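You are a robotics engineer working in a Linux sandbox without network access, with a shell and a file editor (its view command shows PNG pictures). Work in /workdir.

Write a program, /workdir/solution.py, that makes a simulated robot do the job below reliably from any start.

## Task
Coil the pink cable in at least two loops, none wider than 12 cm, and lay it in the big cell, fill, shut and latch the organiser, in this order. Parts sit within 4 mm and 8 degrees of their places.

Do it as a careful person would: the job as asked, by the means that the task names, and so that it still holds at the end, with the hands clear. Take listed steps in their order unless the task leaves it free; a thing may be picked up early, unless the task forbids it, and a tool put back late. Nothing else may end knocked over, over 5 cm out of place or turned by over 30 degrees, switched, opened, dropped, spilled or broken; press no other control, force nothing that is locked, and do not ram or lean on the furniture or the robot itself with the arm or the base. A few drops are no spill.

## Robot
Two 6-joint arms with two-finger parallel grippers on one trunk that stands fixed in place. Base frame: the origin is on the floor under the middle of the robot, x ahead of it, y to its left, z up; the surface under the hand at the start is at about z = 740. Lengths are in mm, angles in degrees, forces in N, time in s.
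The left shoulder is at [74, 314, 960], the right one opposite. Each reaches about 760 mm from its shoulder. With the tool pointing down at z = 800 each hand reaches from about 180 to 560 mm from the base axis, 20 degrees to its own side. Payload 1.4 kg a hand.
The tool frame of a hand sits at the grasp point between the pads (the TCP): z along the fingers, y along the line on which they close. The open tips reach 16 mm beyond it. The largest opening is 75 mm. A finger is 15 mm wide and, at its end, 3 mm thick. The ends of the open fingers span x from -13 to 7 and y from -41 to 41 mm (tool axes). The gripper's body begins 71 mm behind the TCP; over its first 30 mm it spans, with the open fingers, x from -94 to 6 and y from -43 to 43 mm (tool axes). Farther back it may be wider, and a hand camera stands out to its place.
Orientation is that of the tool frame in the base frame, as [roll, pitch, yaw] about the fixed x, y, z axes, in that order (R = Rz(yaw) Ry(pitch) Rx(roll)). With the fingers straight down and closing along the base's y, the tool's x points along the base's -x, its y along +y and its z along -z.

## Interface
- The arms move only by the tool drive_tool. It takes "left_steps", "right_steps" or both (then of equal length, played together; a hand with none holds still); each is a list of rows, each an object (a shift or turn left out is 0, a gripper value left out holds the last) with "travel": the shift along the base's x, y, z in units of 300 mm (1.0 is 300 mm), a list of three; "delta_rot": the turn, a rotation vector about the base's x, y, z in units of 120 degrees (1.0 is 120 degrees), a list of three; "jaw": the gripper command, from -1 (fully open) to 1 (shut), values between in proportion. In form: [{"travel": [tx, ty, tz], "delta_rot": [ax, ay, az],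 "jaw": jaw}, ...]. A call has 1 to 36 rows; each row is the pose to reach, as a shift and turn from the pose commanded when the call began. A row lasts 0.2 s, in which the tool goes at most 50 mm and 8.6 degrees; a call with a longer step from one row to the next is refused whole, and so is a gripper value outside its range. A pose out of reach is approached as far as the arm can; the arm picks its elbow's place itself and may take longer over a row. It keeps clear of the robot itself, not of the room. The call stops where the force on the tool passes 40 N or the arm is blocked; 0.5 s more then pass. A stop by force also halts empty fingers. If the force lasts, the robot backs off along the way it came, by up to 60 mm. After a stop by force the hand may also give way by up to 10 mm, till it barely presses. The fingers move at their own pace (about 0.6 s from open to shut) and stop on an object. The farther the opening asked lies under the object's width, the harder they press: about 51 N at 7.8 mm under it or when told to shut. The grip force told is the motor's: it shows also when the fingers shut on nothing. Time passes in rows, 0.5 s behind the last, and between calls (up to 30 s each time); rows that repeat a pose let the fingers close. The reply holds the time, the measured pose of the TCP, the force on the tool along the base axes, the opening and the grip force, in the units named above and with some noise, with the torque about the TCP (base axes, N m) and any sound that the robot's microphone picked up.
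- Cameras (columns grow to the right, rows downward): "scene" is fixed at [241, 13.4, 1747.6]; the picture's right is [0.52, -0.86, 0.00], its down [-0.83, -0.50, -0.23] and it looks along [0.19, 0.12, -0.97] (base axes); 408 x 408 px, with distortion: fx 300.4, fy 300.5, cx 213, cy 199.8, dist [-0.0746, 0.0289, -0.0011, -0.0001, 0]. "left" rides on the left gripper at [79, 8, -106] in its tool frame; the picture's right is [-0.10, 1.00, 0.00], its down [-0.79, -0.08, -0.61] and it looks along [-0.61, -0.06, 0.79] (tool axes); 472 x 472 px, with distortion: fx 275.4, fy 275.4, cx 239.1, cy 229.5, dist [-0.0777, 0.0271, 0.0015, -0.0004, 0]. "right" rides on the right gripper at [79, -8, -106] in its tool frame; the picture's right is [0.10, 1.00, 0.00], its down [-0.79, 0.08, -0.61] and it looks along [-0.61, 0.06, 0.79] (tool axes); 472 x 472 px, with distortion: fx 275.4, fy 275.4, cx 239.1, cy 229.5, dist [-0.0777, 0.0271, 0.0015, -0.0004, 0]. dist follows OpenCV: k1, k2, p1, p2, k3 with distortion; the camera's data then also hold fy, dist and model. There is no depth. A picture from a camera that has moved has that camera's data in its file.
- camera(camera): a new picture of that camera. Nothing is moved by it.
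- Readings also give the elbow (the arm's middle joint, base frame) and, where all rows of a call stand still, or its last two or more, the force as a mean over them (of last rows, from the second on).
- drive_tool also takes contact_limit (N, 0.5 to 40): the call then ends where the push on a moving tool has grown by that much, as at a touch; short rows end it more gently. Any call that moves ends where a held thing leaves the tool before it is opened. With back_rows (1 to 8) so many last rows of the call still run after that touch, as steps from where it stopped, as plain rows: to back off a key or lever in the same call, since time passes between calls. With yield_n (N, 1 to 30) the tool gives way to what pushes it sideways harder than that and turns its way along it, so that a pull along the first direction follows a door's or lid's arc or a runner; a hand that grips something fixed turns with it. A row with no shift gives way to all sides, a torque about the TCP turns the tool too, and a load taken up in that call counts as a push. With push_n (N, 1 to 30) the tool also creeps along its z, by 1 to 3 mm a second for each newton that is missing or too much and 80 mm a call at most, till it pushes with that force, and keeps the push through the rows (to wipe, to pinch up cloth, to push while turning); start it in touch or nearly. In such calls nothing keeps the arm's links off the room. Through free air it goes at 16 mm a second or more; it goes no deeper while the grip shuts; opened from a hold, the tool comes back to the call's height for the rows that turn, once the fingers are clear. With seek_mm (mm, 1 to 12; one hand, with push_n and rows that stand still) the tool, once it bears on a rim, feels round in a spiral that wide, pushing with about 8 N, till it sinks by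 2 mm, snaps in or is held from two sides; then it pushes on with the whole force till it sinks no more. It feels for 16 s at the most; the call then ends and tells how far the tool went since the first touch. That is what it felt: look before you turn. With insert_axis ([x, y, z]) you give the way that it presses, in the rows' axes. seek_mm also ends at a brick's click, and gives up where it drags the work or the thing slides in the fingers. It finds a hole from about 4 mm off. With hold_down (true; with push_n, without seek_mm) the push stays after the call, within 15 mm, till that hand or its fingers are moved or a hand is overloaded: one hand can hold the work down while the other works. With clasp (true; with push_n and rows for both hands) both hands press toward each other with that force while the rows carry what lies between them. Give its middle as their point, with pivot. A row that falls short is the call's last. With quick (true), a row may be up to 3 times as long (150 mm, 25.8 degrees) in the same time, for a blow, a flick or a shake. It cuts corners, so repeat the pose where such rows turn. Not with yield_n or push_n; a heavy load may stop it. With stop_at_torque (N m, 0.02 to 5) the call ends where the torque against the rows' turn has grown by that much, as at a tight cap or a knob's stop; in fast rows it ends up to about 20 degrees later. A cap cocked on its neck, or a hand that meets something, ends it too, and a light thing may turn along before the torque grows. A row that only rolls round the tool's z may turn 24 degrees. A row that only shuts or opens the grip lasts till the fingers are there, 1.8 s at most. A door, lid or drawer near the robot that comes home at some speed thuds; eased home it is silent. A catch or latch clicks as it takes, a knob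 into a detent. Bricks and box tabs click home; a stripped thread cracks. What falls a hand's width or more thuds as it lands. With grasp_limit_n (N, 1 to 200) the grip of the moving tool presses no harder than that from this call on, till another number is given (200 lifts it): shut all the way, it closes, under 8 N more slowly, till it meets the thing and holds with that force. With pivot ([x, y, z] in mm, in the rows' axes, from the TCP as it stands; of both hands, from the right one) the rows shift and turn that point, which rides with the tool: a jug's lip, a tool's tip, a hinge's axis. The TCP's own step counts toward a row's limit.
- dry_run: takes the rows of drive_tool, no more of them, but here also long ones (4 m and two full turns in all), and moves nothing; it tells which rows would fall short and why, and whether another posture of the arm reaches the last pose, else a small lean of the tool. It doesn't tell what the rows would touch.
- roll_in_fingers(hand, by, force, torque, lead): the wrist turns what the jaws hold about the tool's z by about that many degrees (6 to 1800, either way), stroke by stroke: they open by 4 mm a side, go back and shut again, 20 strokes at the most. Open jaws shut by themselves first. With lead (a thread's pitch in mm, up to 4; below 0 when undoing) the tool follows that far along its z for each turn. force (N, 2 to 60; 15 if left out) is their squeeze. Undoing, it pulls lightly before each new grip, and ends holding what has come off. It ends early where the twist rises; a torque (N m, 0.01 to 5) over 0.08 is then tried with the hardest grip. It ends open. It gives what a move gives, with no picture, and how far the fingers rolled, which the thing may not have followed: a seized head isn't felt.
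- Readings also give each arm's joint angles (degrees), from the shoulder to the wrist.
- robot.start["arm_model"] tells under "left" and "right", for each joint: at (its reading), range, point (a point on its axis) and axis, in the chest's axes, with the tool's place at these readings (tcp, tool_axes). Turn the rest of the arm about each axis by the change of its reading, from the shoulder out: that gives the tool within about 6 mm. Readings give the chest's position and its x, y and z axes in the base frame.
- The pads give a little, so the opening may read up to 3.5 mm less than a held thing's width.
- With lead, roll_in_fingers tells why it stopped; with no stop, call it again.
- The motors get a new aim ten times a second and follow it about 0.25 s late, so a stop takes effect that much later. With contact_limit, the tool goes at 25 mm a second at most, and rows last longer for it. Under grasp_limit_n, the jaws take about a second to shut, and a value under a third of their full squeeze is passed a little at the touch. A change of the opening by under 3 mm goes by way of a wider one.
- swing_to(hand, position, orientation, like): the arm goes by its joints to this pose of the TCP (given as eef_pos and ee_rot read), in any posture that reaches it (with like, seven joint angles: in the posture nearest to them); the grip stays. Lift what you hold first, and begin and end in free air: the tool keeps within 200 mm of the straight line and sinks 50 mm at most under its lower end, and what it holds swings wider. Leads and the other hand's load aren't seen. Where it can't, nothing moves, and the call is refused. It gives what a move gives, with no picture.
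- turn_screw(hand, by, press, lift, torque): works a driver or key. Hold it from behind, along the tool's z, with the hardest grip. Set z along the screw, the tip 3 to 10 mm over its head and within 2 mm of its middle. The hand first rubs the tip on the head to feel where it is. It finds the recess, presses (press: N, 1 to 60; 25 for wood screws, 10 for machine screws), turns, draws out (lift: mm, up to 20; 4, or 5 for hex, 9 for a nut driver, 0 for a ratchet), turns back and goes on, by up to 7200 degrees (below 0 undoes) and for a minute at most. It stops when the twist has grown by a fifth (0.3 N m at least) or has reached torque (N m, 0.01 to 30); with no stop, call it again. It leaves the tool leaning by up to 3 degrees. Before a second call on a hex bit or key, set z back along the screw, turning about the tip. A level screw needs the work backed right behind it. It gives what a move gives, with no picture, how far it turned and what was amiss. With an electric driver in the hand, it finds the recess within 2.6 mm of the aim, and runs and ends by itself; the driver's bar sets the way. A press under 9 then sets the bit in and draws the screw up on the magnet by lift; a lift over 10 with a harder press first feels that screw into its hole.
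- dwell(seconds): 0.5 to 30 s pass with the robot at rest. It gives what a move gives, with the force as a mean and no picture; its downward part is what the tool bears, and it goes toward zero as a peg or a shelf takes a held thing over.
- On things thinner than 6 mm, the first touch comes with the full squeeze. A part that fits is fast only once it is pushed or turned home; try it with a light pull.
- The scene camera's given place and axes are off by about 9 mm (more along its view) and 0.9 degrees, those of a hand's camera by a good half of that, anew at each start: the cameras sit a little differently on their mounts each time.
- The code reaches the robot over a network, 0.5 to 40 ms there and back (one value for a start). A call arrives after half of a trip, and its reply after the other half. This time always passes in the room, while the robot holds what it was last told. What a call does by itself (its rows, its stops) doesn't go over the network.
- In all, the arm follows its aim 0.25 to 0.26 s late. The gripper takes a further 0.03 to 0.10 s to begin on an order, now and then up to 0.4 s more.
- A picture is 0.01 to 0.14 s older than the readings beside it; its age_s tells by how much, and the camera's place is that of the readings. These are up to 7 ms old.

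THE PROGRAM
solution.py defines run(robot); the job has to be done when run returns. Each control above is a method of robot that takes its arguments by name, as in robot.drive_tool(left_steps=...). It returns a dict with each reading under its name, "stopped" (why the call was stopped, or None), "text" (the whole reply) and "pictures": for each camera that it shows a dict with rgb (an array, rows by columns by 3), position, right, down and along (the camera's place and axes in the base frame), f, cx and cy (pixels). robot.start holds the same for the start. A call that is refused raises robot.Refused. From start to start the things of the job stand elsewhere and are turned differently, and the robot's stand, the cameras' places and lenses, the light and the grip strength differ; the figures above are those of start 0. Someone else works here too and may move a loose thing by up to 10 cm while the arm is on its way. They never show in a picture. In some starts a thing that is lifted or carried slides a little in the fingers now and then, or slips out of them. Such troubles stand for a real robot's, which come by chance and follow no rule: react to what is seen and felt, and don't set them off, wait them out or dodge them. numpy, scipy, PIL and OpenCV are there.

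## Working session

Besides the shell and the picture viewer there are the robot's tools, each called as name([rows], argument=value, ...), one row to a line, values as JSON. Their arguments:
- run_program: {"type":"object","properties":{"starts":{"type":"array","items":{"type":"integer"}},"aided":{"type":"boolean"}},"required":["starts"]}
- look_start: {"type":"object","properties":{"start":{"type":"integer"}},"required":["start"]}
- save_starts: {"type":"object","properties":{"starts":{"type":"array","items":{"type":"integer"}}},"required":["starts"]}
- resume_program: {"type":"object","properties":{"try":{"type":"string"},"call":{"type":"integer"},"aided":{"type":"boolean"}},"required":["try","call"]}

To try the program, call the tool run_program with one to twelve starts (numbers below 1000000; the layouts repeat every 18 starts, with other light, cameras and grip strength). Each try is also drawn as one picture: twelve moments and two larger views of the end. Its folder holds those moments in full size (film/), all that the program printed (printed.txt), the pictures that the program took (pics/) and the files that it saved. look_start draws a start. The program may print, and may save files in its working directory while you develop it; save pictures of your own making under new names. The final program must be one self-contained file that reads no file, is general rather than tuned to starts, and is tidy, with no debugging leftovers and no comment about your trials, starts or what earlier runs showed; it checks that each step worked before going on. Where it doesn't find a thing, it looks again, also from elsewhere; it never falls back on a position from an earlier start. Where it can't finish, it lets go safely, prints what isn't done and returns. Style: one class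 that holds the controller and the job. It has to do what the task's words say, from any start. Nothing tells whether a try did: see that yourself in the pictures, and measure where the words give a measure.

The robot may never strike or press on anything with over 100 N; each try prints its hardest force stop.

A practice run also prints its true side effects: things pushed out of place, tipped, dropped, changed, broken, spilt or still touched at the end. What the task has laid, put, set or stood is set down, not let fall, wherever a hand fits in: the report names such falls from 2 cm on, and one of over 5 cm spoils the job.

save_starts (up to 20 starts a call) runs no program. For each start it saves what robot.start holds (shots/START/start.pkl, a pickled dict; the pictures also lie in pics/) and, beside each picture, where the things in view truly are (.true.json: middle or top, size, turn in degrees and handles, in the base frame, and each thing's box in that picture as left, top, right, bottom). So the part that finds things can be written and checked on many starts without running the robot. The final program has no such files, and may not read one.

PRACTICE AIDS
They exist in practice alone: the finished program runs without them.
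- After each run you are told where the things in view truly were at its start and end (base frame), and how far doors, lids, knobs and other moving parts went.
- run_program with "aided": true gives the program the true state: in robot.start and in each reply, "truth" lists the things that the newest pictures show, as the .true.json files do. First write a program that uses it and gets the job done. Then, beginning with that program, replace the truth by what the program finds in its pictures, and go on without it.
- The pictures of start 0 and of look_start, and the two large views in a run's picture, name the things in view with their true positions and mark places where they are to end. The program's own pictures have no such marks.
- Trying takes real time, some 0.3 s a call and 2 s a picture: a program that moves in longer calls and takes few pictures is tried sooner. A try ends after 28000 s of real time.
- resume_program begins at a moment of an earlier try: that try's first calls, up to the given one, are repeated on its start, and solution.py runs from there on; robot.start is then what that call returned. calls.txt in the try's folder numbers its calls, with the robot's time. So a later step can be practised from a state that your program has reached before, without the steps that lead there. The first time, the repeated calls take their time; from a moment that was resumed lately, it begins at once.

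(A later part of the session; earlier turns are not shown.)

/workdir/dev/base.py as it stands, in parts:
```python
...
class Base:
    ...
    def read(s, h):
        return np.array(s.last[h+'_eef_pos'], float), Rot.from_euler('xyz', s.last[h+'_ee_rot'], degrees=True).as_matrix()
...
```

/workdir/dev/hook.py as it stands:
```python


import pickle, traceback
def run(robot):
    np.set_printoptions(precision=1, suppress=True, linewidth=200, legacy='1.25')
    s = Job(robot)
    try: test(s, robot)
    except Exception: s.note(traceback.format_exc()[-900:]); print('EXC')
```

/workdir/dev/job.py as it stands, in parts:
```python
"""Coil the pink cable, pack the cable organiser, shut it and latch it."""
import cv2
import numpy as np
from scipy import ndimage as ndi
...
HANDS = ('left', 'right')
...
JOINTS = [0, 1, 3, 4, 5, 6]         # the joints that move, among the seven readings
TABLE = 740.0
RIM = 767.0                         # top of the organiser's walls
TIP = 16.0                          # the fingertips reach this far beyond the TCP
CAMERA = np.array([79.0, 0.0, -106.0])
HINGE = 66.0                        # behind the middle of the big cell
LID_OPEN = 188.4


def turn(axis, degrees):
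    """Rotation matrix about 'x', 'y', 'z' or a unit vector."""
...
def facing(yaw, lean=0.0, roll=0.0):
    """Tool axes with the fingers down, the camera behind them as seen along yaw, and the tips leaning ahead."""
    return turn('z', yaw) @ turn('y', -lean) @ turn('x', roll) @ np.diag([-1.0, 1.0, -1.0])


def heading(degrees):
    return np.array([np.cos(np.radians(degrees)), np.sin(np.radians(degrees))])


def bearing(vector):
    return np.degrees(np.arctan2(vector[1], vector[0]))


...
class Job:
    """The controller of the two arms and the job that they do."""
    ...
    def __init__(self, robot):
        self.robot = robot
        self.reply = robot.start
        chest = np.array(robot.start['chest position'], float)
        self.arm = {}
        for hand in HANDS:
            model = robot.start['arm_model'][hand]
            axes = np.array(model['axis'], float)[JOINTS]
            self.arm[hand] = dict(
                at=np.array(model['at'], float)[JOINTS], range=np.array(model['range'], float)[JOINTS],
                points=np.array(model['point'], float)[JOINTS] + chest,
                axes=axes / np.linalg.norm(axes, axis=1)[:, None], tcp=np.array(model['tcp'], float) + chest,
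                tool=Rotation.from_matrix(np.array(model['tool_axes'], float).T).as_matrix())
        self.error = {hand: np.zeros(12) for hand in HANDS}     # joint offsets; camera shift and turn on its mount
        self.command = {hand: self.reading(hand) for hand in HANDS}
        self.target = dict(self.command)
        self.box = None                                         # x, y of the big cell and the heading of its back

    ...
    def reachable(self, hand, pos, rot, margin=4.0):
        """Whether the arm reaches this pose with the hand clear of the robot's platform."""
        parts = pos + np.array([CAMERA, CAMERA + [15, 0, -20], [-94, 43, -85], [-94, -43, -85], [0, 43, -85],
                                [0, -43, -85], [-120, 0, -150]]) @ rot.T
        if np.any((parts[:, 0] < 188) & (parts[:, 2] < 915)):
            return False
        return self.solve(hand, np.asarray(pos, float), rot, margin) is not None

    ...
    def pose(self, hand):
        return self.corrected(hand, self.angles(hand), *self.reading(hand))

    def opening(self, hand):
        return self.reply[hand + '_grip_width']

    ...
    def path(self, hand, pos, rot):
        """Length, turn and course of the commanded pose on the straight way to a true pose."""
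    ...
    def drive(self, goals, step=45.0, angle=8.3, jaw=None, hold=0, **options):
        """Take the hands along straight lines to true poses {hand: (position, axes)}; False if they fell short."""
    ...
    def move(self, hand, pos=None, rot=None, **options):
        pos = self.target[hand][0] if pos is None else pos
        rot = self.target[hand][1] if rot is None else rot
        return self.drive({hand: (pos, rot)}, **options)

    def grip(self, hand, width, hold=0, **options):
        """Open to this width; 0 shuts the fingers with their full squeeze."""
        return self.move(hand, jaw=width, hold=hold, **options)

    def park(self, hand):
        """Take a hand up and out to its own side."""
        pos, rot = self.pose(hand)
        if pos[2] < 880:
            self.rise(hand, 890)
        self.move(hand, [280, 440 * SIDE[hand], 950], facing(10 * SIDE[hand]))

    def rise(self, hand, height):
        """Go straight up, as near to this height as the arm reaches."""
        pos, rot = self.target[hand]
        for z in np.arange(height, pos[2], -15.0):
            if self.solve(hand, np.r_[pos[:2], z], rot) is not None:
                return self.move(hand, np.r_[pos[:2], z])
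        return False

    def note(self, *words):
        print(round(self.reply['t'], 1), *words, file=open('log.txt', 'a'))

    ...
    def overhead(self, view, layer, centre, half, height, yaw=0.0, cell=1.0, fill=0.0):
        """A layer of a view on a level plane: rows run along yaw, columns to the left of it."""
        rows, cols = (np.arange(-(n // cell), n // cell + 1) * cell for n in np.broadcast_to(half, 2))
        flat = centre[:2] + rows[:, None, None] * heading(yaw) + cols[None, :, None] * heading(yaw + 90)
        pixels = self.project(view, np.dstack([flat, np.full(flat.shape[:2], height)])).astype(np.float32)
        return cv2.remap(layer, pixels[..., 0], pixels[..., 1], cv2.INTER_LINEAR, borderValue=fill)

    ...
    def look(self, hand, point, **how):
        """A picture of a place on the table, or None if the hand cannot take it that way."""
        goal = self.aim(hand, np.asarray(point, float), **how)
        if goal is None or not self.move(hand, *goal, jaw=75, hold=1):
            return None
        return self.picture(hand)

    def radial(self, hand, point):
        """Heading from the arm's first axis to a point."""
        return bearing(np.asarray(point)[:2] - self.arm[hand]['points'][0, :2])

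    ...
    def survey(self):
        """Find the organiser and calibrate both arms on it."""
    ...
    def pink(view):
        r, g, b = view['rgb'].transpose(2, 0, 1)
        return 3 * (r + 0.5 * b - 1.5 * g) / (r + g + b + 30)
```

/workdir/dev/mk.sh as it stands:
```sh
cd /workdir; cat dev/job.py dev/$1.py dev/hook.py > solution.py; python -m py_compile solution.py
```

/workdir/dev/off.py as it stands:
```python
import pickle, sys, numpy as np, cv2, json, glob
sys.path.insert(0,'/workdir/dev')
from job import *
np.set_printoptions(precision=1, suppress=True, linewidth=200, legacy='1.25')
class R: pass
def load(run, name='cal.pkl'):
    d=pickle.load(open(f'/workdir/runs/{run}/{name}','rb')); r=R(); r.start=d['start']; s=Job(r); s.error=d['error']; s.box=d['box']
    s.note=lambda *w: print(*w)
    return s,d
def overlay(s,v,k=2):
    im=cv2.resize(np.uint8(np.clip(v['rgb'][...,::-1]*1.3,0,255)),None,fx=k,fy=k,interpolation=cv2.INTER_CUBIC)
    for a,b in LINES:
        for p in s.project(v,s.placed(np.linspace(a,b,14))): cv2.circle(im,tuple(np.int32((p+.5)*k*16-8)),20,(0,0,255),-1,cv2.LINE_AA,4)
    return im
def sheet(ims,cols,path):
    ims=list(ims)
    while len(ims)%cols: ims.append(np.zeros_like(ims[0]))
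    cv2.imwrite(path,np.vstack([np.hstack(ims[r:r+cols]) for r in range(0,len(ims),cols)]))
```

```bash
cd /workdir
cat >> dev/job.py <<'E'

    def pink_map(self, view, centre, half, height=TABLE + 3):
        """How pink the table is round a place, one cell a millimetre; not a number where the view misses it."""
        return self.overhead(view, self.pink(view), np.asarray(centre, float), half, height, fill=np.nan)

    def plugs(self, view, centre, half):
        """The pink plugs in a view, widest first, as (middle of the body, heading that it points to, width)."""
        top = self.pink_map(view, centre, half, TABLE + 5)
        mask = np.nan_to_num(top) > max(0.3, 0.55 * np.percentile(top[top > 0.3], 90) if np.any(top > 0.3) else 1)
        depth = ndi.distance_transform_edt(mask)
        labels, count = ndi.label(ndi.gaussian_filter(depth, 1.0) > 3.7)
        cells, found = np.argwhere(mask), []
        for label in range(1, count + 1):
            core = np.argwhere(labels == label)
            middle = np.average(core, 0, depth[labels == label] ** 2)
            offsets = cells - middle
            reach = np.linalg.norm(offsets, axis=1)
            neck = offsets[(reach > 15) & (reach < 21)]
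            width = 2 * depth[labels == label].max() - 1
            unseen = np.isnan(top[tuple(slice(max(int(c) - 18, 0), int(c) + 19) for c in middle)]).any()
            if len(neck) > 3 and not unseen and np.linalg.norm(neck.mean(0)) > 13 and width < 24:
                found.append((np.asarray(centre)[:2] + middle - half, bearing(-neck.mean(0)), width))
        return sorted(found, key=lambda plug: -plug[2])
E
cat >> dev/off.py <<'E'
def startview(st,h):
    shot=st['pictures'][h]; rgb=np.asarray(shot['rgb'],np.float32)
    return dict(hand=h,rgb=rgb,dist=np.array(shot['dist'],float),focal=np.array([shot['f'],shot['fy']]),middle=np.array([shot['cx'],shot['cy']]),pos=np.array(shot['position'],float),rot=np.array([shot['right'],shot['down'],shot['along']],float).T,angles=np.array(st[h+'_joint angles'])[JOINTS],bright=np.log(cv2.GaussianBlur(0.6 * rgb[..., 2] + 0.4 * rgb[..., 1], (0, 0), 0.7) + 25))
def shot(k):
    st=pickle.load(open(f'/workdir/shots/{k}/start.pkl','rb')); r=R(); r.start=st; T={}
    for f in glob.glob(f'/workdir/shots/{k}/pics/*.true.json'):
        for t in json.load(open(f))['things']: T[t['name']]=t
    return Job(r),st,T
E
cat > v/t1.py <<'E'
import sys; sys.path.insert(0,'/workdir/dev')
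from off import *
ims=[]
for k in range(18):
    s,st,T=shot(k); v=startview(st,'right'); c=np.array([430,-200.])
    P=s.plugs(v,c,260)
    print(k,[(p,round(d),round(w,1)) for p,d,w in P],'|',[(T[n]['centre'][:2],T[n]['yaw']+90) for n in ('wide pink plug','small pink plug') if n in T])
    im=np.uint8(np.clip(s.overhead(v,v['rgb'][...,::-1].copy(),c,260,745)*1.3,0,255)).copy()
    for p,d,w in P:
        a=p-c+260; b=a+30*heading(d); cv2.line(im,tuple(np.int32(a[::-1])),tuple(np.int32(b[::-1])),(0,255,0),2)
    ims.append(cv2.resize(im[::-1,::-1],None,fx=.55,fy=.55,interpolation=cv2.INTER_AREA))
sheet(ims,6,'/workdir/v/a.png')
E
python v/t1.py
```

```text
0 [] | [([600.0, -125.0], 5.0)]
1 [(array([ 477.6, -255.8]), -8, 17.0), (array([ 471.6, -315.3]), -8, 13.0)] | [([483.0, -261.0], -12.0), ([470.0, -319.0], -12.0)]
2 [(array([ 486.7, -302.6]), 17, 13.6)] | [([490.0, -249.0], 22.0), ([512.0, -305.0], 22.0)]
3 [(array([ 486.1, -135.1]), 23, 17.4), (array([ 513.1, -188.4]), 23, 13.1)] | [([473.0, -145.0], 27.0), ([500.0, -199.0], 27.0)]
4 [(array([ 433.2, -324.9]), 18, 16.9), (array([ 450.5, -376.6]), 18, 12.4)] | [([448.0, -336.0], 16.0), ([464.0, -394.0], 16.0)]
5 [(array([ 517.3, -155.1]), -14, 18.0), (array([ 500.3, -213.2]), -16, 12.4)] | [([523.0, -162.0], -13.0), ([509.0, -220.0], -13.0)]
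6 [(array([ 529.3, -420.5]), -34, 13.1)] | [([545.0, -359.0], -32.0), ([513.0, -410.0], -32.0)]
7 [(array([ 426.2, -223. ]), 26, 17.9), (array([ 454.3, -274.6]), 27, 12.4)] | [([431.0, -223.0], 28.0), ([459.0, -276.0], 28.0)]
8 [(array([ 434.2, -193.5]), 0, 17.0), (array([ 435.5, -253. ]), -2, 13.0)] | [([427.0, -209.0], -4.0), ([423.0, -269.0], -4.0)]
9 [(array([ 455.3, -184.6]), 19, 18.7)] | [([451.0, -177.0], 20.0)]
10 [] | [([511.0, -184.0], 16.0), ([527.0, -242.0], 15.0)]
11 [(array([ 397. , -249.5]), -28, 16.9), (array([ 370.3, -304.9]), -27, 12.4)] | [([417.0, -241.0], -30.0), ([387.0, -293.0], -30.0)]
12 [(array([487.8,  -3.4]), -19, 17.4), (array([470. , -58.8]), -18, 12.4)] | [([509.0, -24.0], -22.0), ([487.0, -80.0], -22.0)]
13 [(array([411.8, -52.7]), -32, 18.7), (array([ 378.7, -103.8]), -33, 11.8)] | [([401.0, -70.0], -37.0), ([364.0, -117.0], -37.0)]
14 [(array([ 380.1, -246. ]), 4, 17.0), (array([ 385.6, -304.6]), 5, 11.6)] | [([380.0, -243.0], 3.0), ([384.0, -303.0], 3.0)]
15 [(array([ 448.2, -199.7]), -5, 15.1), (array([ 450.7, -257.3]), -1, 11.6)] | [([454.0, -205.0], -4.0), ([450.0, -265.0], -4.0)]
16 [(array([ 438.5, -180.8]), -18, 16.9), (array([ 421.9, -236.7]), -18, 11.6)] | [([461.0, -178.0], -17.0), ([443.0, -235.0], -17.0)]
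17 [(array([ 494.5, -315. ]), -22, 13.4)] | [([501.0, -244.0], -23.0), ([478.0, -299.0], -23.0)]
```

View /workdir/v/a.png

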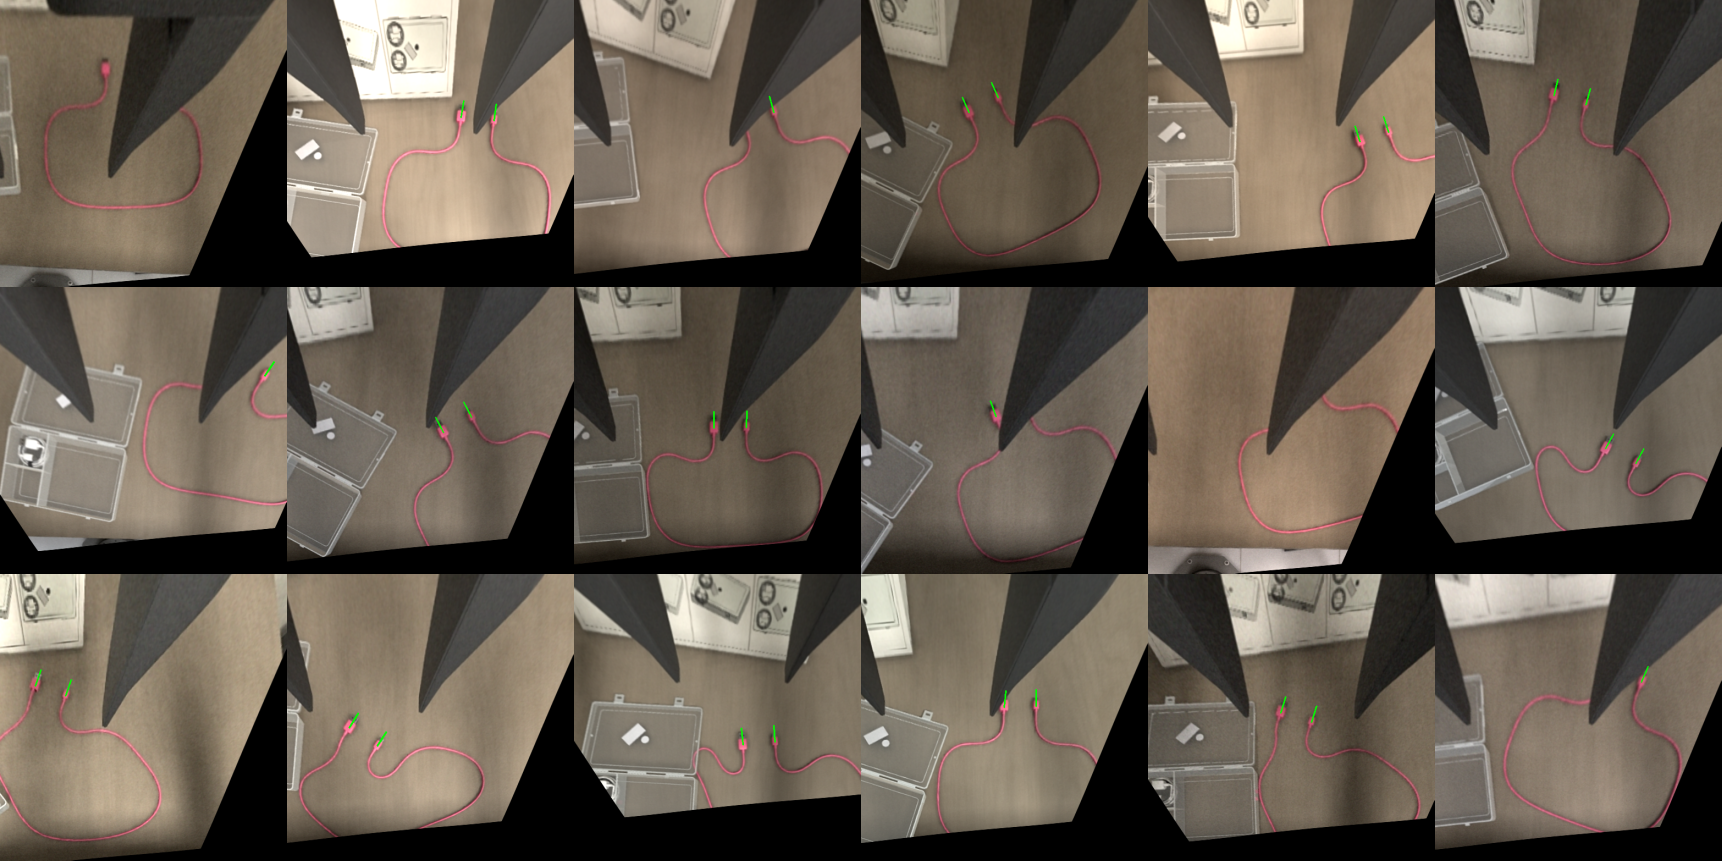

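```bash
cd /workdir; python - <<'E'
s=open('dev/job.py').read()
s=s.replace("LID_OPEN = 188.4\n","LID_OPEN = 188.4\nPAD = np.array([0.0, 0.0, 13.0])    # where the fingertips pinch, in the tool frame\nBENCH = np.array([330.0, -330.0])   # where the pink cable is coiled\n")
s=s.replace("        self.box = None  ","        self.level = {hand: 0.0 for hand in HANDS}              # how much higher than reckoned the tips touch\n        self.box = None  ")
s=s.replace('''    def note(self, *words):''','''    def tip(self, hand):
        pos, rot = self.pose(hand)
        return pos + rot @ PAD

    def tilted(self, hand, point, yaw, tilt):
        """Tool axes for this yaw with the fingers pointing outward from the arm's first axis by tilt."""
        return turn(np.r_[heading(self.radial(hand, point) - 90), 0], tilt) @ facing(yaw)

    def resting(self, hand, point, rot, width, surface):
        """Place of the TCP with the pads round a point and the lowest corner of the fingers on a surface."""
        low = TIP * -rot[2, 2] + 6 * abs(rot[2, 0]) + width / 2 * abs(rot[2, 1])
        return np.r_[np.asarray(point)[:2] - (rot @ PAD)[:2], surface + low + self.level[hand]]

    def stance(self, hand, point, yaw, surface=TABLE, clear=60.0):
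        """The most upright tool axes, near this yaw, that reach a point and keep the wrist off what stands behind."""
        for lean, aside in sorted(product((0, 10, 20, 30, 38, 46), (0, -12, 12, -24, 24, -36, 36)),
                                  key=lambda option: option[0] + 1.5 * abs(option[1])):
            outward = np.sign(np.cos(np.radians(yaw + aside - self.radial(hand, point))))
            rot = facing(yaw + aside, lean * outward)
            pos = self.resting(hand, point, rot, 0, surface)
            front = (pos + np.array([[-130, 0, -130], [-94, 43, -71], [-94, -43, -71], CAMERA]) @ rot.T)[:, 0].max()
            if front < max(570, point[0] + 45) and all(self.reachable(hand, pos + [0, 0, up], rot) for up in (-8, clear)):
                return rot
        return None

    def pinch(self, hand, point, rot, width, surface=TABLE):
        """Set the open fingertips lightly on the surface round a point and shut them; gives the opening."""
        pos = self.resting(hand, point, rot, width, surface)
        self.move(hand, pos + [0, 0, 45], rot, jaw=width)
        self.move(hand, pos + [0, 0, 16], step=20)
        lag = np.clip(self.pose(hand)[0] - self.target[hand][0], -8, 8)
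        for deeper in (4, 8, 12):
            self.move(hand, pos - lag - [0, 0, deeper], step=12, hold=1)
            above = self.pose(hand)[0][2] - pos[2]
            if above + deeper > 2.0:
                break
        self.note('pinch', hand, np.round(point), width, 'lag', lag, 'err', self.pose(hand)[0] - pos, deeper, self.reply[hand + '_ft_force'])
        self.level[hand] += np.clip(above, -4, 1)
        self.move(hand, pos - lag + [0, 0, min(above, 1) - 2], jaw=0, hold=3)
        return self.opening(hand)

    def note(self, *words):''')
s=s.replace("import cv2\n","from itertools import product\n\nimport cv2\n")
s+='''
    def find_plug(self, hand, places, wanted):
        """Look at one place after another till a plug is seen that passes a test."""
        for place in places:
            view = self.look(hand, place, yaw=0.6 * self.radial(hand, place), lean=10, height=950)
            for plug in self.plugs(view, place, 220) if view else ():
                if wanted(plug):
                    return plug
        return None

    def take_plug(self, hand, plug, flip=0.0, surface=TABLE):
        """Grip a plug by its body, after a closer look; gives the heading of the plug relative to the hand."""
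        point, pointing, width = plug
        rot = self.stance(hand, point, pointing + flip, surface)
        if rot is None:
            return False
        view = self.look(hand, point, yaw=bearing(-rot[:2, 0]), height=870)
        near = [seen for seen in (self.plugs(view, point, 130) if view else []) if abs(seen[2] - width) < 3.5]
        self.note('plug', hand, plug, near)
        if not near:
            return False
        point, pointing, _ = min(near, key=lambda seen: np.linalg.norm(seen[0] - point))
        rot = self.stance(hand, point, pointing + flip, surface)
        if rot is None:
            return False
        if surface > TABLE:
            self.move(hand, self.resting(hand, point, rot, 40, RIM + 40), rot)
        held = 8 < self.pinch(hand, point, rot, 40, surface) < 18
        self.note('held', self.opening(hand))
        if not held:
            self.grip(hand, 40)
        self.move(hand, self.target[hand][0] + [0, 0, 60])
        return held and self.opening(hand) > 4

    def hand_over(self):
        """The right hand lays the wide plug in the big cell and the left takes it from there."""
        places = [(470, -200), (480, -360), (480, -60), (560, -200), (350, -250), (350, -420)]
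        plug = self.find_plug('right', places, lambda plug: plug[2] > 14.5)
        if plug is None or not self.take_plug('right', plug):
            return False
        pointing = 95 - 0.2 * self.box[1]
        spot = self.box[:2] + 12 * heading(pointing)
        for tilt in (0, 10, 20, 30, 40):
            rot = self.tilted('right', spot, pointing, tilt)
            pos = self.resting('right', spot, rot, 32, TABLE + 8)
            if self.reachable('right', pos + [0, 0, 70], rot):
                break
        self.move('right', [min(self.target['right'][0][0], 420), self.target['right'][0][1], 840])
        self.move('right', pos + [0, 0, 70], rot)
        self.move('right', pos, step=25)
        self.grip('right', 32)
        self.move('right', pos + [0, 0, 70])
        self.park('right')
        plug = self.find_plug('left', [spot], lambda plug: np.linalg.norm(plug[0] - spot) < 70)
        return plug is not None and self.take_plug('left', plug, 180, TABLE + 2)

    def anchor(self, length, height):
        """Pose of the left hand that holds the end of the cable this far from the bench and this high."""
        point = np.r_[BENCH + [0, np.sqrt(length ** 2 - (height - TABLE - 9) ** 2)], height]
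        reach = np.linalg.norm(point[:2] - self.arm['left']['points'][0, :2])
        rot = self.tilted('left', point, self.radial('left', point) - 105, np.clip((reach - 400) / 3.8, 0, 50))
        return point - rot @ PAD, rot

    def winder(self, yaw, height=TABLE + 9):
        """Pose of the right hand on the bench."""
        return np.r_[BENCH, height + PAD[2] + self.level['right']], facing(yaw)

    def span(self):
        return np.linalg.norm(self.tip('left') - self.tip('right'))

    def tighten(self, length):
        """Draw the cable taut between the hands; gives its length there and the span asked for, or None."""
        for extra in (14, 24, 34, 46):
            height = min(TABLE + 30 + 0.22 * length, 930) + 15
            self.drive({'left': self.anchor(length + extra, height), 'right': self.winder(-90)}, step=35, hold=1)
            span = self.span()
            self.note('taut', round(length), extra, round(span), self.reply['left_ft_force'], self.reply['right_ft_force'], self.opening('right'))
            if length + extra - span > 12:
                return span, length + extra, height
        return None

    def bend(self, length, angle, back):
        """Turn the right hand against the taut cable, which leaves a corner in it, and lay it down slack."""
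        taut = self.tighten(length)
        if taut is None:
            return None
        length, asked, height = taut
        self.drive({'left': self.anchor(asked - 8, height), 'right': self.winder(angle - 90)}, angle=14, quick=True)
        self.note('turned', round(self.span()), self.reply['left_ft_force'], self.reply['right_ft_force'], self.opening('right'))
        self.snap()
        self.drive({'left': self.anchor(length - 18, RIM + 22), 'right': self.winder(angle - 90 - back, TABLE + 3)})
        self.grip('right', 24)
        self.move('right', self.target['right'][0] + [0, 0, 45])
        return length

    @staticmethod
    def standing(top, first):
        """Row of the strand that runs through a map from its last column to the column `first`."""
        score = np.clip(np.nan_to_num(top, nan=0.2), 0, 0.8)
        total, steps = np.zeros(len(score)), []
        for column in range(score.shape[1] - 1, first - 1, -1):
            options = np.stack([np.roll(total, -k) - 0.15 * abs(k) for k in (-1, 0, 1)])
            steps.append(options.argmax(0) - 1)
            total = options.max(0) + score[:, column] * (1 if column < first + 50 else 3)
        rows = [int(total.argmax())]
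        for step in steps[:0:-1]:
            rows.append((rows[-1] + step[rows[-1]]) % len(score))
        return ndi.gaussian_filter1d(np.array(rows, float), 4, mode='nearest')

    @staticmethod
    def bundle(top, cell, yaw, inside):
        """Middle, yaw and opening of a grip on the strand at a map cell that takes in the strands beside it."""
        top = np.nan_to_num(top)
        room, best = ndi.distance_transform_edt(top < 0.45), (-np.inf,)
        across = np.arange(-60, 76)
        for aside in (0, -12, 12, -24, 24):
            along, normal = heading(yaw + aside), heading(yaw + aside + 90)
            line = cell + across[:, None] * normal
            pink = (ndi.map_coordinates(top, line.T, order=1) > 0.45) & (across > -30) & (across < inside)
            clear = np.min([ndi.map_coordinates(room, (line + k * along).T, order=1) for k in (-6, 0, 6)], 0)
            starts = np.r_[0, np.cumsum(np.diff(np.r_[0, pink]) > 0)]
            widths = np.r_[0, np.cumsum(pink)]
            for a in range(0, 54, 2):
                for b in range(68, min(a + 77, len(across)), 2):
                    score = (4 * (starts[b] - starts[a]) + 0.5 * (widths[b] - widths[a]) - 0.04 * (b - a)
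                             + 1.5 * min(clear[a], clear[b], 7) + 0.2 * min(clear[a], clear[b], 13) - 0.06 * abs(aside))
                    if score > best[0]:
                        best = score, (line[a] + line[b]) / 2, yaw + aside, b - a - 3
        return best[1:]

    def regrip(self, side):
        """Pinch the cable a side's length on from the last corner, together with the turns that lie there."""
        view = self.look('right', BENCH + [25, 80], yaw=-90, height=915)
        centre, half = BENCH + [20, 50], 120
        top = self.pink_map(view, centre, half)
        rows = self.standing(top, half - 50 + 25)
        strand = np.c_[rows, np.arange(len(rows)) + half - 50 + 25]
        index = int(np.abs(np.linalg.norm(strand + centre - half - BENCH, axis=1) - side).argmin())
        yaw = bearing(strand[max(index - 12, 0)] - strand[index + 12])
        cell, yaw, width = self.bundle(top, strand[index], yaw, 48)
        self.show(view, centre, half, strand, cell, yaw, width)
        held = self.pinch('right', cell + centre - half, facing(np.clip(yaw, -112, -50)), width)
        self.note('held', held)
        return held > 0.5

    def snap(self):
        pass

    def show(self, view, centre, half, strand=(), cell=None, yaw=0, width=0):
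        im = np.uint8(np.clip(self.overhead(view, view['rgb'][..., ::-1].copy(), centre, half, TABLE + 3) * 1.3, 0, 255))
        for p in strand[::6]: cv2.circle(im, (int(p[1]), int(p[0])), 0, (255, 255, 0), -1)
        for sg in (-1, 1) if cell is not None else ():
            a, b = (cell + sg * (width + 3) / 2 * heading(yaw + 90) + k * heading(yaw) for k in (-6, 6))
            cv2.line(im, (int(a[1]), int(a[0])), (int(b[1]), int(b[0])), (0, 255, 0), 2)
        self.tiles = getattr(self, 'tiles', []) + [cv2.resize(im[::-1, ::-1], (241, 241))]
        tiles = self.tiles + [np.zeros_like(self.tiles[0])] * (-len(self.tiles) % 7)
        cv2.imwrite('tiles.png', np.vstack([np.hstack(tiles[k:k + 7]) for k in range(0, len(tiles), 7)]))
'''
open('dev/job.py','w').write(s)
E
cat > dev/t_roll.py <<'E'

def test(s, robot):
    views = s.survey()
    pickle.dump(dict(views=views, error=s.error, box=s.box, start={k: v for k, v in robot.start.items() if k != 'pictures'}), open('cal.pkl', 'wb'))
    for k in range(2):
        if s.hand_over(): break
        s.park('left'); s.park('right')
    else: return s.note('no hand over')
    s.move('left', *s.anchor(s.box[1] + 330 + 130, 880))
    places = [(450, -240), (480, -380), (450, -100), (350, -300)]
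    for k in range(2):
        plug = s.find_plug('right', places, lambda plug: True)
        if plug and s.take_plug('right', plug): break
    else: return s.note('no small')
    s.drive({'left': s.anchor(800, 930), 'right': s.winder(-90, 780)})
    pickle.dump(dict(error=s.error, box=s.box, level=s.level), open('state.pkl', 'wb')); s.note('BOTH')
    length = s.bend(905, 150, 40)
    for k in range(6):
        side = 55 if k == 0 else 70
        if not s.regrip(side) and not (s.grip('right', 24), s.rise('right', 800), s.regrip(side))[-1]: return s.note('no grip')
        length = s.bend(length - side, 150, 40)
        if length is None: return
    view = s.look('right', BENCH + [25, 80], yaw=-90, height=915); s.show(view, BENCH + [20, 50], 120)
E
sh dev/mk.sh t_roll
```

```text
(no output)
```

run_program(starts=[13,2,7])

```text
start 13: the program ran to its end; ended at 105 s after 82 calls; force stops 1, the hardest at 40 N; side effects: guest lead a is still touched; picture: runs/016_start13/film.png
truly, at the start (base frame, mm): pink cable middle [277.0, -136.0, 742.0]; big cell top [363.0, 90.0, 742.0], turned -100.0 degrees; guest cable organiser middle [366.0, 123.0, 753.0], turned -100.0 degrees; strapped white cable middle [410.0, 183.0, 752.0], turned -100.0 degrees; strapped white cable middle [439.0, 411.0, 750.0], turned 117.0 degrees; small pink plug middle [364.0, -117.0, 743.0], turned -127.0 degrees; wide pink plug middle [401.0, -70.0, 744.0], turned -127.0 degrees; organiser lid middle [497.0, 101.0, 751.0], turned to 188.4 degrees (shut 0.0, open 200.0)
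truly, at the end (base frame, mm): pink cable middle [339.0, 145.0, 802.0]; big cell top [371.0, 84.0, 742.0], turned -99.0 degrees; guest cable organiser middle [374.0, 117.0, 753.0], turned -99.0 degrees; strapped white cable middle [418.0, 178.0, 752.0], turned -99.0 degrees; strapped white cable middle [439.0, 411.0, 750.0], turned 117.0 degrees; wide pink plug middle [335.0, 544.0, 953.0], turned 25.0 degrees; small pink plug middle [368.0, -265.0, 744.0], turned -144.0 degrees; right organiser latch middle [568.0, 29.0, 743.0], turned to 88.0 degrees (shut 0.0, open 110.0)
truly, parts that move: organiser lid turns from 0 (shut) to 200 (open) degrees: 188.4 at the start, 188.4 to 188.4 on the way, 188.4 at the end; right organiser latch turns from 0 (shut) to 110 (open) degrees: 88 at the start, 88 to 88 on the way, 88 at the end; left organiser latch turns from 0 (shut) to 110 (open) degrees: 88 at the start, 88 to 88 on the way, 88 at the end

start 2: the program ran to its end; ended at 207 s after 156 calls; force stops 3, the hardest at 40 N; side effects: guest lead a is still touched; picture: runs/016_start2/film.png
truly, at the start (base frame, mm): pink cable middle [352.0, -336.0, 742.0]; big cell top [382.0, 11.0, 742.0], turned -81.0 degrees; guest cable organiser middle [375.0, 43.0, 753.0], turned -81.0 degrees; strapped white cable middle [397.0, 115.0, 752.0], turned -81.0 degrees; strapped white cable middle [335.0, 274.0, 750.0], turned -89.0 degrees; organiser lid middle [505.0, 65.0, 751.0], turned to 188.4 degrees (shut 0.0, open 200.0); wide pink plug middle [490.0, -249.0, 744.0], turned -68.0 degrees; small pink plug middle [512.0, -305.0, 743.0], turned -68.0 degrees; leaflet middle [709.0, -5.0, 873.0], turned -105.0 degrees
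truly, at the end (base frame, mm): pink cable middle [321.0, -97.0, 752.0]; big cell top [389.0, 12.0, 742.0], turned -80.0 degrees; guest cable organiser middle [381.0, 44.0, 753.0], turned -80.0 degrees; strapped white cable middle [402.0, 116.0, 752.0], turned -80.0 degrees; strapped white cable middle [335.0, 274.0, 750.0], turned -90.0 degrees; wide pink plug middle [348.0, 256.0, 803.0], turned -24.0 degrees; small pink plug middle [331.0, -206.0, 756.0], turned -150.0 degrees; organiser lid middle [511.0, 67.0, 751.0], turned to 188.4 degrees (shut 0.0, open 200.0); right organiser latch middle [593.0, 24.0, 743.0], turned to 88.0 degrees (shut 0.0, open 110.0); leaflet middle [709.0, -5.0, 873.0], turned -105.0 degrees
truly, parts that move: organiser lid turns from 0 (shut) to 200 (open) degrees: 188.4 at the start, 188.4 to 188.4 on the way, 188.4 at the end; left organiser latch turns from 0 (shut) to 110 (open) degrees: 88 at the start, 88 to 88 on the way, 88 at the end; right organiser latch turns from 0 (shut) to 110 (open) degrees: 88 at the start, 88 to 88 on the way, 88 at the end

start 7: the program ran to its end; ended at 160 s after 126 calls; force stops 1, the hardest at 40 N; side effects: guest lead a is still touched; guest lead c is still touched; guest lead is still touched; picture: runs/016_start7/film.png
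truly, at the start (base frame, mm): pink cable middle [304.0, -326.0, 742.0]; big cell top [289.0, 10.0, 742.0], turned -118.0 degrees; guest cable organiser middle [303.0, 40.0, 753.0], turned -118.0 degrees; strapped white cable middle [364.0, 83.0, 752.0], turned -118.0 degrees; strapped white cable middle [271.0, 245.0, 750.0], turned -178.0 degrees; organiser lid middle [420.0, -22.0, 751.0], turned to 188.4 degrees (shut 0.0, open 200.0); right organiser latch middle [458.0, -106.0, 743.0], turned to 88.0 degrees (shut 0.0, open 110.0); wide pink plug middle [431.0, -223.0, 744.0], turned -62.0 degrees; small pink plug middle [459.0, -276.0, 743.0], turned -62.0 degrees; left organiser latch middle [511.0, -7.0, 743.0], turned to 88.0 degrees (shut 0.0, open 110.0); leaflet middle [670.0, 129.0, 873.0], turned -79.0 degrees
truly, at the end (base frame, mm): pink cable middle [312.0, -23.0, 833.0]; big cell top [295.0, 11.0, 742.0], turned -118.0 degrees; guest cable organiser middle [309.0, 41.0, 753.0], turned -118.0 degrees; strapped white cable middle [369.0, 85.0, 752.0], turned -118.0 degrees; strapped white cable middle [271.0, 245.0, 750.0], turned -178.0 degrees; wide pink plug middle [295.0, 397.0, 950.0], turned 4.0 degrees; small pink plug middle [335.0, -319.0, 752.0], turned -77.0 degrees; organiser lid middle [426.0, -21.0, 751.0], turned to 188.4 degrees (shut 0.0, open 200.0); left organiser latch middle [517.0, -6.0, 743.0], turned to 88.0 degrees (shut 0.0, open 110.0)
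truly, parts that move: organiser lid turns from 0 (shut) to 200 (open) degrees: 188.4 at the start, 188.4 to 188.4 on the way, 188.4 at the end; right organiser latch turns from 0 (shut) to 110 (open) degrees: 88 at the start, 88 to 88 on the way, 88 at the end; left organiser latch turns from 0 (shut) to 110 (open) degrees: 88 at the start, 88 to 88 on the way, 88 at the end
```

```bash
cd /workdir; for k in 13 2 7; do echo == $k; cut -c1-230 runs/016_start$k/log.txt | head -48; done
```

```text
== 13
37.1 box [355.5  89.2 -10.1] [(31, 478), (27, 352), (28, 427), (28, 486), (29, 369), (30, 251), (33, 336), (23, 407), (21, 455), (25, 497), (20, 503), (19, 396)] [-1.  -0.6  1.4  0.3 -2.6 -4.2 -5.3  0.9  4.4  0.4 -0.2 -0.1] [-1.4 
42.1 plug right (array([384.8, -75. ]), -36.306495080332745, 17.439088914585774) [(array([383.7, -68.9]), -36.84117092173348, 15.124515496597098)]
45.4 pinch right [384. -69.] 40 lag [ 3.3 -0.2  4.6] err [ 1.5  0.8 -1.8] 4 [0.9, -0.1, 3.8]
47.1 held 14.4
65.4 plug left (array([381.6, 100. ]), 46.916207069781635, 15.970562748477139) [(array([375.6,  99.2]), 42.30217086949782, 15.970562748477139)]
69.4 pinch left [376.  99.] 40 lag [ 0.6 -2.8  3.7] err [ 0.9 -1.   0.9] 4 [-1.0, -1.0, 6.1]
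70.8 held 15.6
77.0 plug right (array([ 348.5, -123.3]), -35.81039155418059, 11.806248474865697) [(array([ 346.8, -117.4]), -36.530265586178295, 10.661903789690601)]
80.3 pinch right [ 347. -117.] 40 lag [ 3.8 -0.3  4. ] err [ 0.2 -0.4 -0.2] 4 [0.4, -1.7, 6.7]
81.7 held 9.9
84.5 BOTH
86.1 taut 905 14 900 [-2.0, -4.7, -1.6] [-0.2, 2.6, 1.4] 9.9
88.8 turned 871 [0.1, -4.7, -0.1] [2.1, 4.6, 0.8] 9.9
99.3 pinch right [ 313. -282.] 51 lag [2.2 1.5 2.1] err [ 1.6  0.7 -0.9] 4 [-0.7, -1.0, 6.1]
100.2 short: 10 ["right joints allow a turn about the tool's z of: [10.0, -240.0]", 'stops so far: 1, the hardest at 40 N', 'stopped in row 2 (right hand): the force on the tool passed its limit at 40 N (the readings are from afte
100.2 held 17.1
102.0 taut 845 14 862 [0.1, 0.5, -0.8] [0.8, 1.4, -0.1] 17.1
102.9 taut 845 24 870 [-0.7, -0.1, -0.8] [-0.7, 0.9, 0.0] 17.1
103.9 taut 845 34 881 [-1.4, -1.7, -1.6] [-1.0, 1.2, 0.2] 17.1
104.8 taut 845 46 892 [-0.3, -0.7, -0.7] [-0.2, 0.3, 0.0] 17.1
== 2
40.5 box [377.2   7.5   9.5] [(33, 449), (35, 392), (31, 444), (28, 500), (29, 397), (29, 482), (34, 396), (28, 452), (33, 282), (31, 312), (28, 451), (27, 384), (33, 435), (33, 411)] [ 0.7 -0.4  0.9 -0.4  0.7 -3.   1.6 -3.9  0.2 
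45.0 plug right (array([ 479.1, -254.9]), 20.67924731690907, 16.88854381999832) [(array([ 478.9, -256.7]), 21.34783296843247, 15.492422502470642)]
48.3 pinch right [ 479. -257.] 40 lag [ 4.6 -0.2  4.6] err [-0.5  0.6 -1.6] 4 [0.2, -0.7, 3.7]
49.8 held 14.1
66.1 plug left (array([379.7,  20. ]), 96.48662745804373, 16.88854381999832) [(array([376.6,  18.2]), 92.84834954646284, 15.0)]
70.6 pinch left [377.  18.] 40 lag [ 1.5 -1.6  6.3] err [ 0.7 -0.3  1.1] 4 [-1.2, 0.2, 5.0]
71.9 held 14.9
78.2 plug right (array([ 501.3, -309.8]), 20.720021467882628, 12.416407864998739) [(array([ 501.4, -312.3]), 20.672019868510606, 10.661903789690601)]
81.4 pinch right [ 501. -312.] 40 lag [1.1 2.3 5.3] err [1.3 0.  0.1] 4 [-2.0, 0.6, 4.7]
82.8 held 9.8
87.2 BOTH
88.8 taut 905 14 903 [-1.1, -2.4, -0.8] [-1.7, 0.8, 0.5] 9.8
91.5 turned 878 [0.7, -3.7, -1.0] [2.0, 4.6, 4.6] 9.8
102.3 short: 7 ["right joints allow a turn about the tool's z of: [0.0, -240.0]", 'stops so far: 1, the hardest at 40 N', 'stopped in row 3 (right hand): the force on the tool passed its limit at 40 N (the readings are from after 
102.3 pinch right [ 319. -276.] 25 lag [1.5 1.4 2.3] err [-0.2  0.2  0.2] 4 [0.2, -1.0, 0.5]
103.6 held 1.1
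105.3 taut 848 14 857 [1.0, 0.1, -1.4] [-1.2, 1.5, 0.1] 1.1
106.3 taut 848 24 863 [-2.2, -1.8, -1.8] [-0.8, 1.2, 1.3] 1.1
107.2 taut 848 34 865 [-0.4, -3.5, -1.4] [-1.0, 2.3, 0.6] 1.1
110.0 turned 850 [2.6, -1.2, -0.1] [1.6, 1.9, 0.7] 1.0
120.5 short: 7 ["right joints allow a turn about the tool's z of: [50.0, -200.0]", 'stops so far: 2, the hardest at 40 N', 'stopped in row 3 (right hand): the force on the tool passed its limit at 40 N (the readings are from after
120.5 pinch right [ 324. -260.] 27 lag [ 2.4 -1.1  1.5] err [ 0.3 -0.7  0.1] 4 [0.3, 0.7, 2.0]
121.8 held 1.0
123.6 taut 795 14 804 [-0.7, -0.6, -1.5] [-0.2, -0.4, -1.4] 0.6
124.5 taut 795 24 812 [-1.0, -1.6, 0.0] [1.1, 0.1, -0.6] 0.6
125.5 taut 795 34 814 [-1.4, -3.2, -1.4] [1.1, 1.3, -0.5] 0.6
128.2 turned 801 [0.2, -2.2, -0.5] [0.5, 2.8, -0.2] 0.0
138.6 pinch right [ 344. -259.] 73 lag [2.7 2.1 3.9] err [ 0.8 -0.5 -0.2] 4 [-0.9, -0.5, 7.3]
139.9 held 5.4
141.7 taut 744 14 754 [-0.6, 0.9, -1.3] [0.7, -0.3, -1.1] 3.5
142.6 taut 744 24 764 [-0.5, -1.4, -1.0] [1.0, -0.3, -1.1] 3.5
143.5 taut 744 34 772 [-2.0, -2.1, -1.0] [1.1, 2.1, -0.9] 3.7
144.5 taut 744 46 774 [0.0, -3.4, -0.9] [1.0, 1.9, -0.5] 3.7
147.2 turned 758 [0.7, -2.7, 0.5] [1.2, 3.1, -0.4] 2.7
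157.7 pinch right [ 304. -265.] 29 lag [2.  0.3 4. ] err [ 0.8 -0.1 -0.1] 4 [-1.4, -0.3, 8.6]
159.0 held 1.4
160.7 taut 704 14 708 [-0.2, -0.9, -0.7] [-1.4, 1.6, 1.3] 1.4
161.7 taut 704 24 709 [0.3, -2.8, -1.8] [-2.0, 3.7, 1.5] 1.4
164.4 turned 694 [0.2, -3.6, -1.5] [2.1, 4.4, -1.1] 1.4
174.6 pinch right [ 297. -268.] 29 lag [ 3.  -1.8  1.2] err [-1.5  0.2 -0.2] 4 [-0.2, -2.8, 9.7]
175.9 held 1.3
177.7 taut 639 14 650 [1.1, -0.8, 0.0] [-1.7, 1.8, -0.3] 1.3
178.6 taut 639 24 654 [0.3, -1.9, -1.4] [-1.2, 1.0, 0.7] 1.3
179.5 taut 639 34 655 [0.4, -2.3, 0.2] [-0.5, 2.6, 1.2] 1.3
182.3 turned 639 [-0.2, -3.5, -1.9] [1.5, 3.9, -0.7] 1.0
192.5 short: 9 ["right joints allow a turn about the tool's z of: [30.0, -220.0]", 'stops so far: 3, the hardest at 40 N', 'stopped in row 3 (right hand): the force on the tool passed its limit at 40 N (the readings are from after
192.5 pinch right [ 296. -269.] 29 lag [4.2 2.5 2.9] err [-0.2  0.7  0.5] 4 [-0.3, -0.4, 1.8]
193.8 held 1.3
== 7
40.1 box [304.7  -3.4 -31. ] [(31, 457), (21, 410), (29, 386), (30, 400), (16, 339), (26, 386), (31, 474), (35, 401), (36, 403), (32, 431), (30, 344), (35, 509), (35, 365), (37, 407)] [ 3.  -0.2 -0.1 -6.4  3.7  4.8 -2.7 -0.9  3.7 
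44.5 plug right (array([ 429.3, -247.4]), 25.21103414856103, 16.08800749063506) [(array([ 429.6, -248.7]), 25.013774103930213, 15.492422502470642)]
48.5 pinch right [ 430. -249.] 40 lag [0.7 1.7 5.7] err [ 2.3  0.8 -2.9] 8 [-2.1, 0.5, 4.9]
49.9 held 14.2
65.2 plug left (array([304.3,   2.7]), 105.89144172713345, 16.08800749063506) [(array([300.5,   2. ]), 99.0900473162235, 15.124515496597098)]
69.5 pinch left [301.   2.] 40 lag [ 2.2 -2.7  4.8] err [-0.1 -0.7 -1.2] 4 [0.5, 0.0, 4.1]
71.2 held 14.5
77.5 plug right (array([ 455.4, -300.5]), 23.983623846052474, 11.649110640673518) [(array([ 455.5, -302.4]), 24.255862988341534, 10.661903789690601)]
80.7 pinch right [ 456. -302.] 40 lag [ 5.  -0.2  5.2] err [-0.3 -0.3 -0.4] 4 [0.3, -0.9, 7.0]
82.0 held 9.8
86.2 BOTH
87.7 taut 905 14 902 [-1.6, -1.4, -1.2] [0.3, 1.1, 0.6] 9.8
90.4 turned 877 [0.1, -4.6, -0.7] [2.2, 4.0, 0.3] 9.8
100.6 pinch right [ 321. -276.] 21 lag [3.6 2.6 2.2] err [-0.1 -1.8  0.2] 4 [-0.4, 0.6, 5.7]
101.9 held 1.0
103.6 taut 847 14 859 [-1.1, 0.1, -1.2] [-1.0, 0.5, 0.4] 1.0
104.6 taut 847 24 865 [-1.5, -2.9, -1.7] [-0.9, 1.0, 0.0] 1.0
105.5 taut 847 34 867 [-1.3, -3.4, -1.0] [-1.3, 1.3, 1.0] 1.0
108.2 turned 851 [1.1, -0.4, -0.3] [2.7, 2.8, -0.6] 0.0
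118.3 pinch right [ 320. -261.] 29 lag [ 1.9 -0.1  4.4] err [ 1.3 -0.   0.1] 4 [0.2, -1.2, 8.6]
119.7 held 1.5
121.4 taut 797 14 808 [-0.3, -0.7, -1.5] [-0.9, 0.2, -0.4] 1.5
122.3 taut 797 24 814 [-0.2, -2.7, -1.4] [-0.8, 0.7, -0.3] 1.5
123.2 taut 797 34 816 [-1.7, -2.4, -0.7] [-0.1, 2.2, -0.4] 1.5
125.9 turned 799 [0.9, -0.8, 0.0] [0.5, 3.6, -0.7] 1.2
135.9 short: 5 ["right joints allow a turn about the tool's z of: [40.0, -200.0]", 'stops so far: 1, the hardest at 40 N', 'stopped in row 3 (right hand): the force on the tool passed its limit at 40 N (the readings are from after
135.9 pinch right [ 294. -269.] 23 lag [ 2.7 -0.3 -0.8] err [ 0.2 -0.4  0.4] 4 [0.5, -0.5, 0.6]
137.2 held 1.2
139.0 taut 746 14 757 [-0.9, -1.0, -2.0] [-1.8, 0.9, 0.8] 1.0
139.9 taut 746 24 761 [-1.7, -2.1, -2.4] [-0.6, 1.9, 0.7] 1.0
140.8 taut 746 34 762 [-1.0, -3.8, -1.6] [-0.8, 2.8, 0.9] 1.0
143.5 turned 746 [0.6, -3.2, -1.6] [2.2, 3.7, 0.7] 0.8
153.9 pinch right [ 336. -267.] 71 lag [-1.1  0.7  3.7] err [ 1.1 -0.2 -0.4] 4 [-1.7, -0.3, 7.2]
155.7 held 26.8
157.4 taut 692 14 707 [-0.2, -0.2, -2.0] [-1.4, 0.0, 0.5] 26.8
158.3 taut 692 24 715 [-1.2, -0.7, -1.0] [-0.3, 0.2, 0.0] 26.8
159.2 taut 692 34 725 [0.0, 0.0, 0.1] [-0.7, 1.0, 0.2] 26.8
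160.1 taut 692 46 735 [-0.8, -1.5, -1.7] [-0.7, 0.2, 0.9] 26.8
```

```bash
cd /workdir; python - <<'E'
import cv2,numpy as np
I=[cv2.imread(f'runs/016_start{k}/tiles.png') for k in (13,2,7)]
cv2.imwrite('v/a.png',np.vstack(I))
E
grep -n "force on the tool passed" runs/016_start2/calls.txt | cut -c1-400; sed -n 78,86p runs/016_start2/calls.txt | cut -c1-250
```

```text
78 98.5 s camera
79 100.2 s drive_tool
80 101.1 s drive_tool
81 102.3 s drive_tool
82 103.6 s drive_tool
83 105.3 s drive_tool
84 106.3 s drive_tool
85 107.2 s drive_tool
86 110.0 s drive_tool
```

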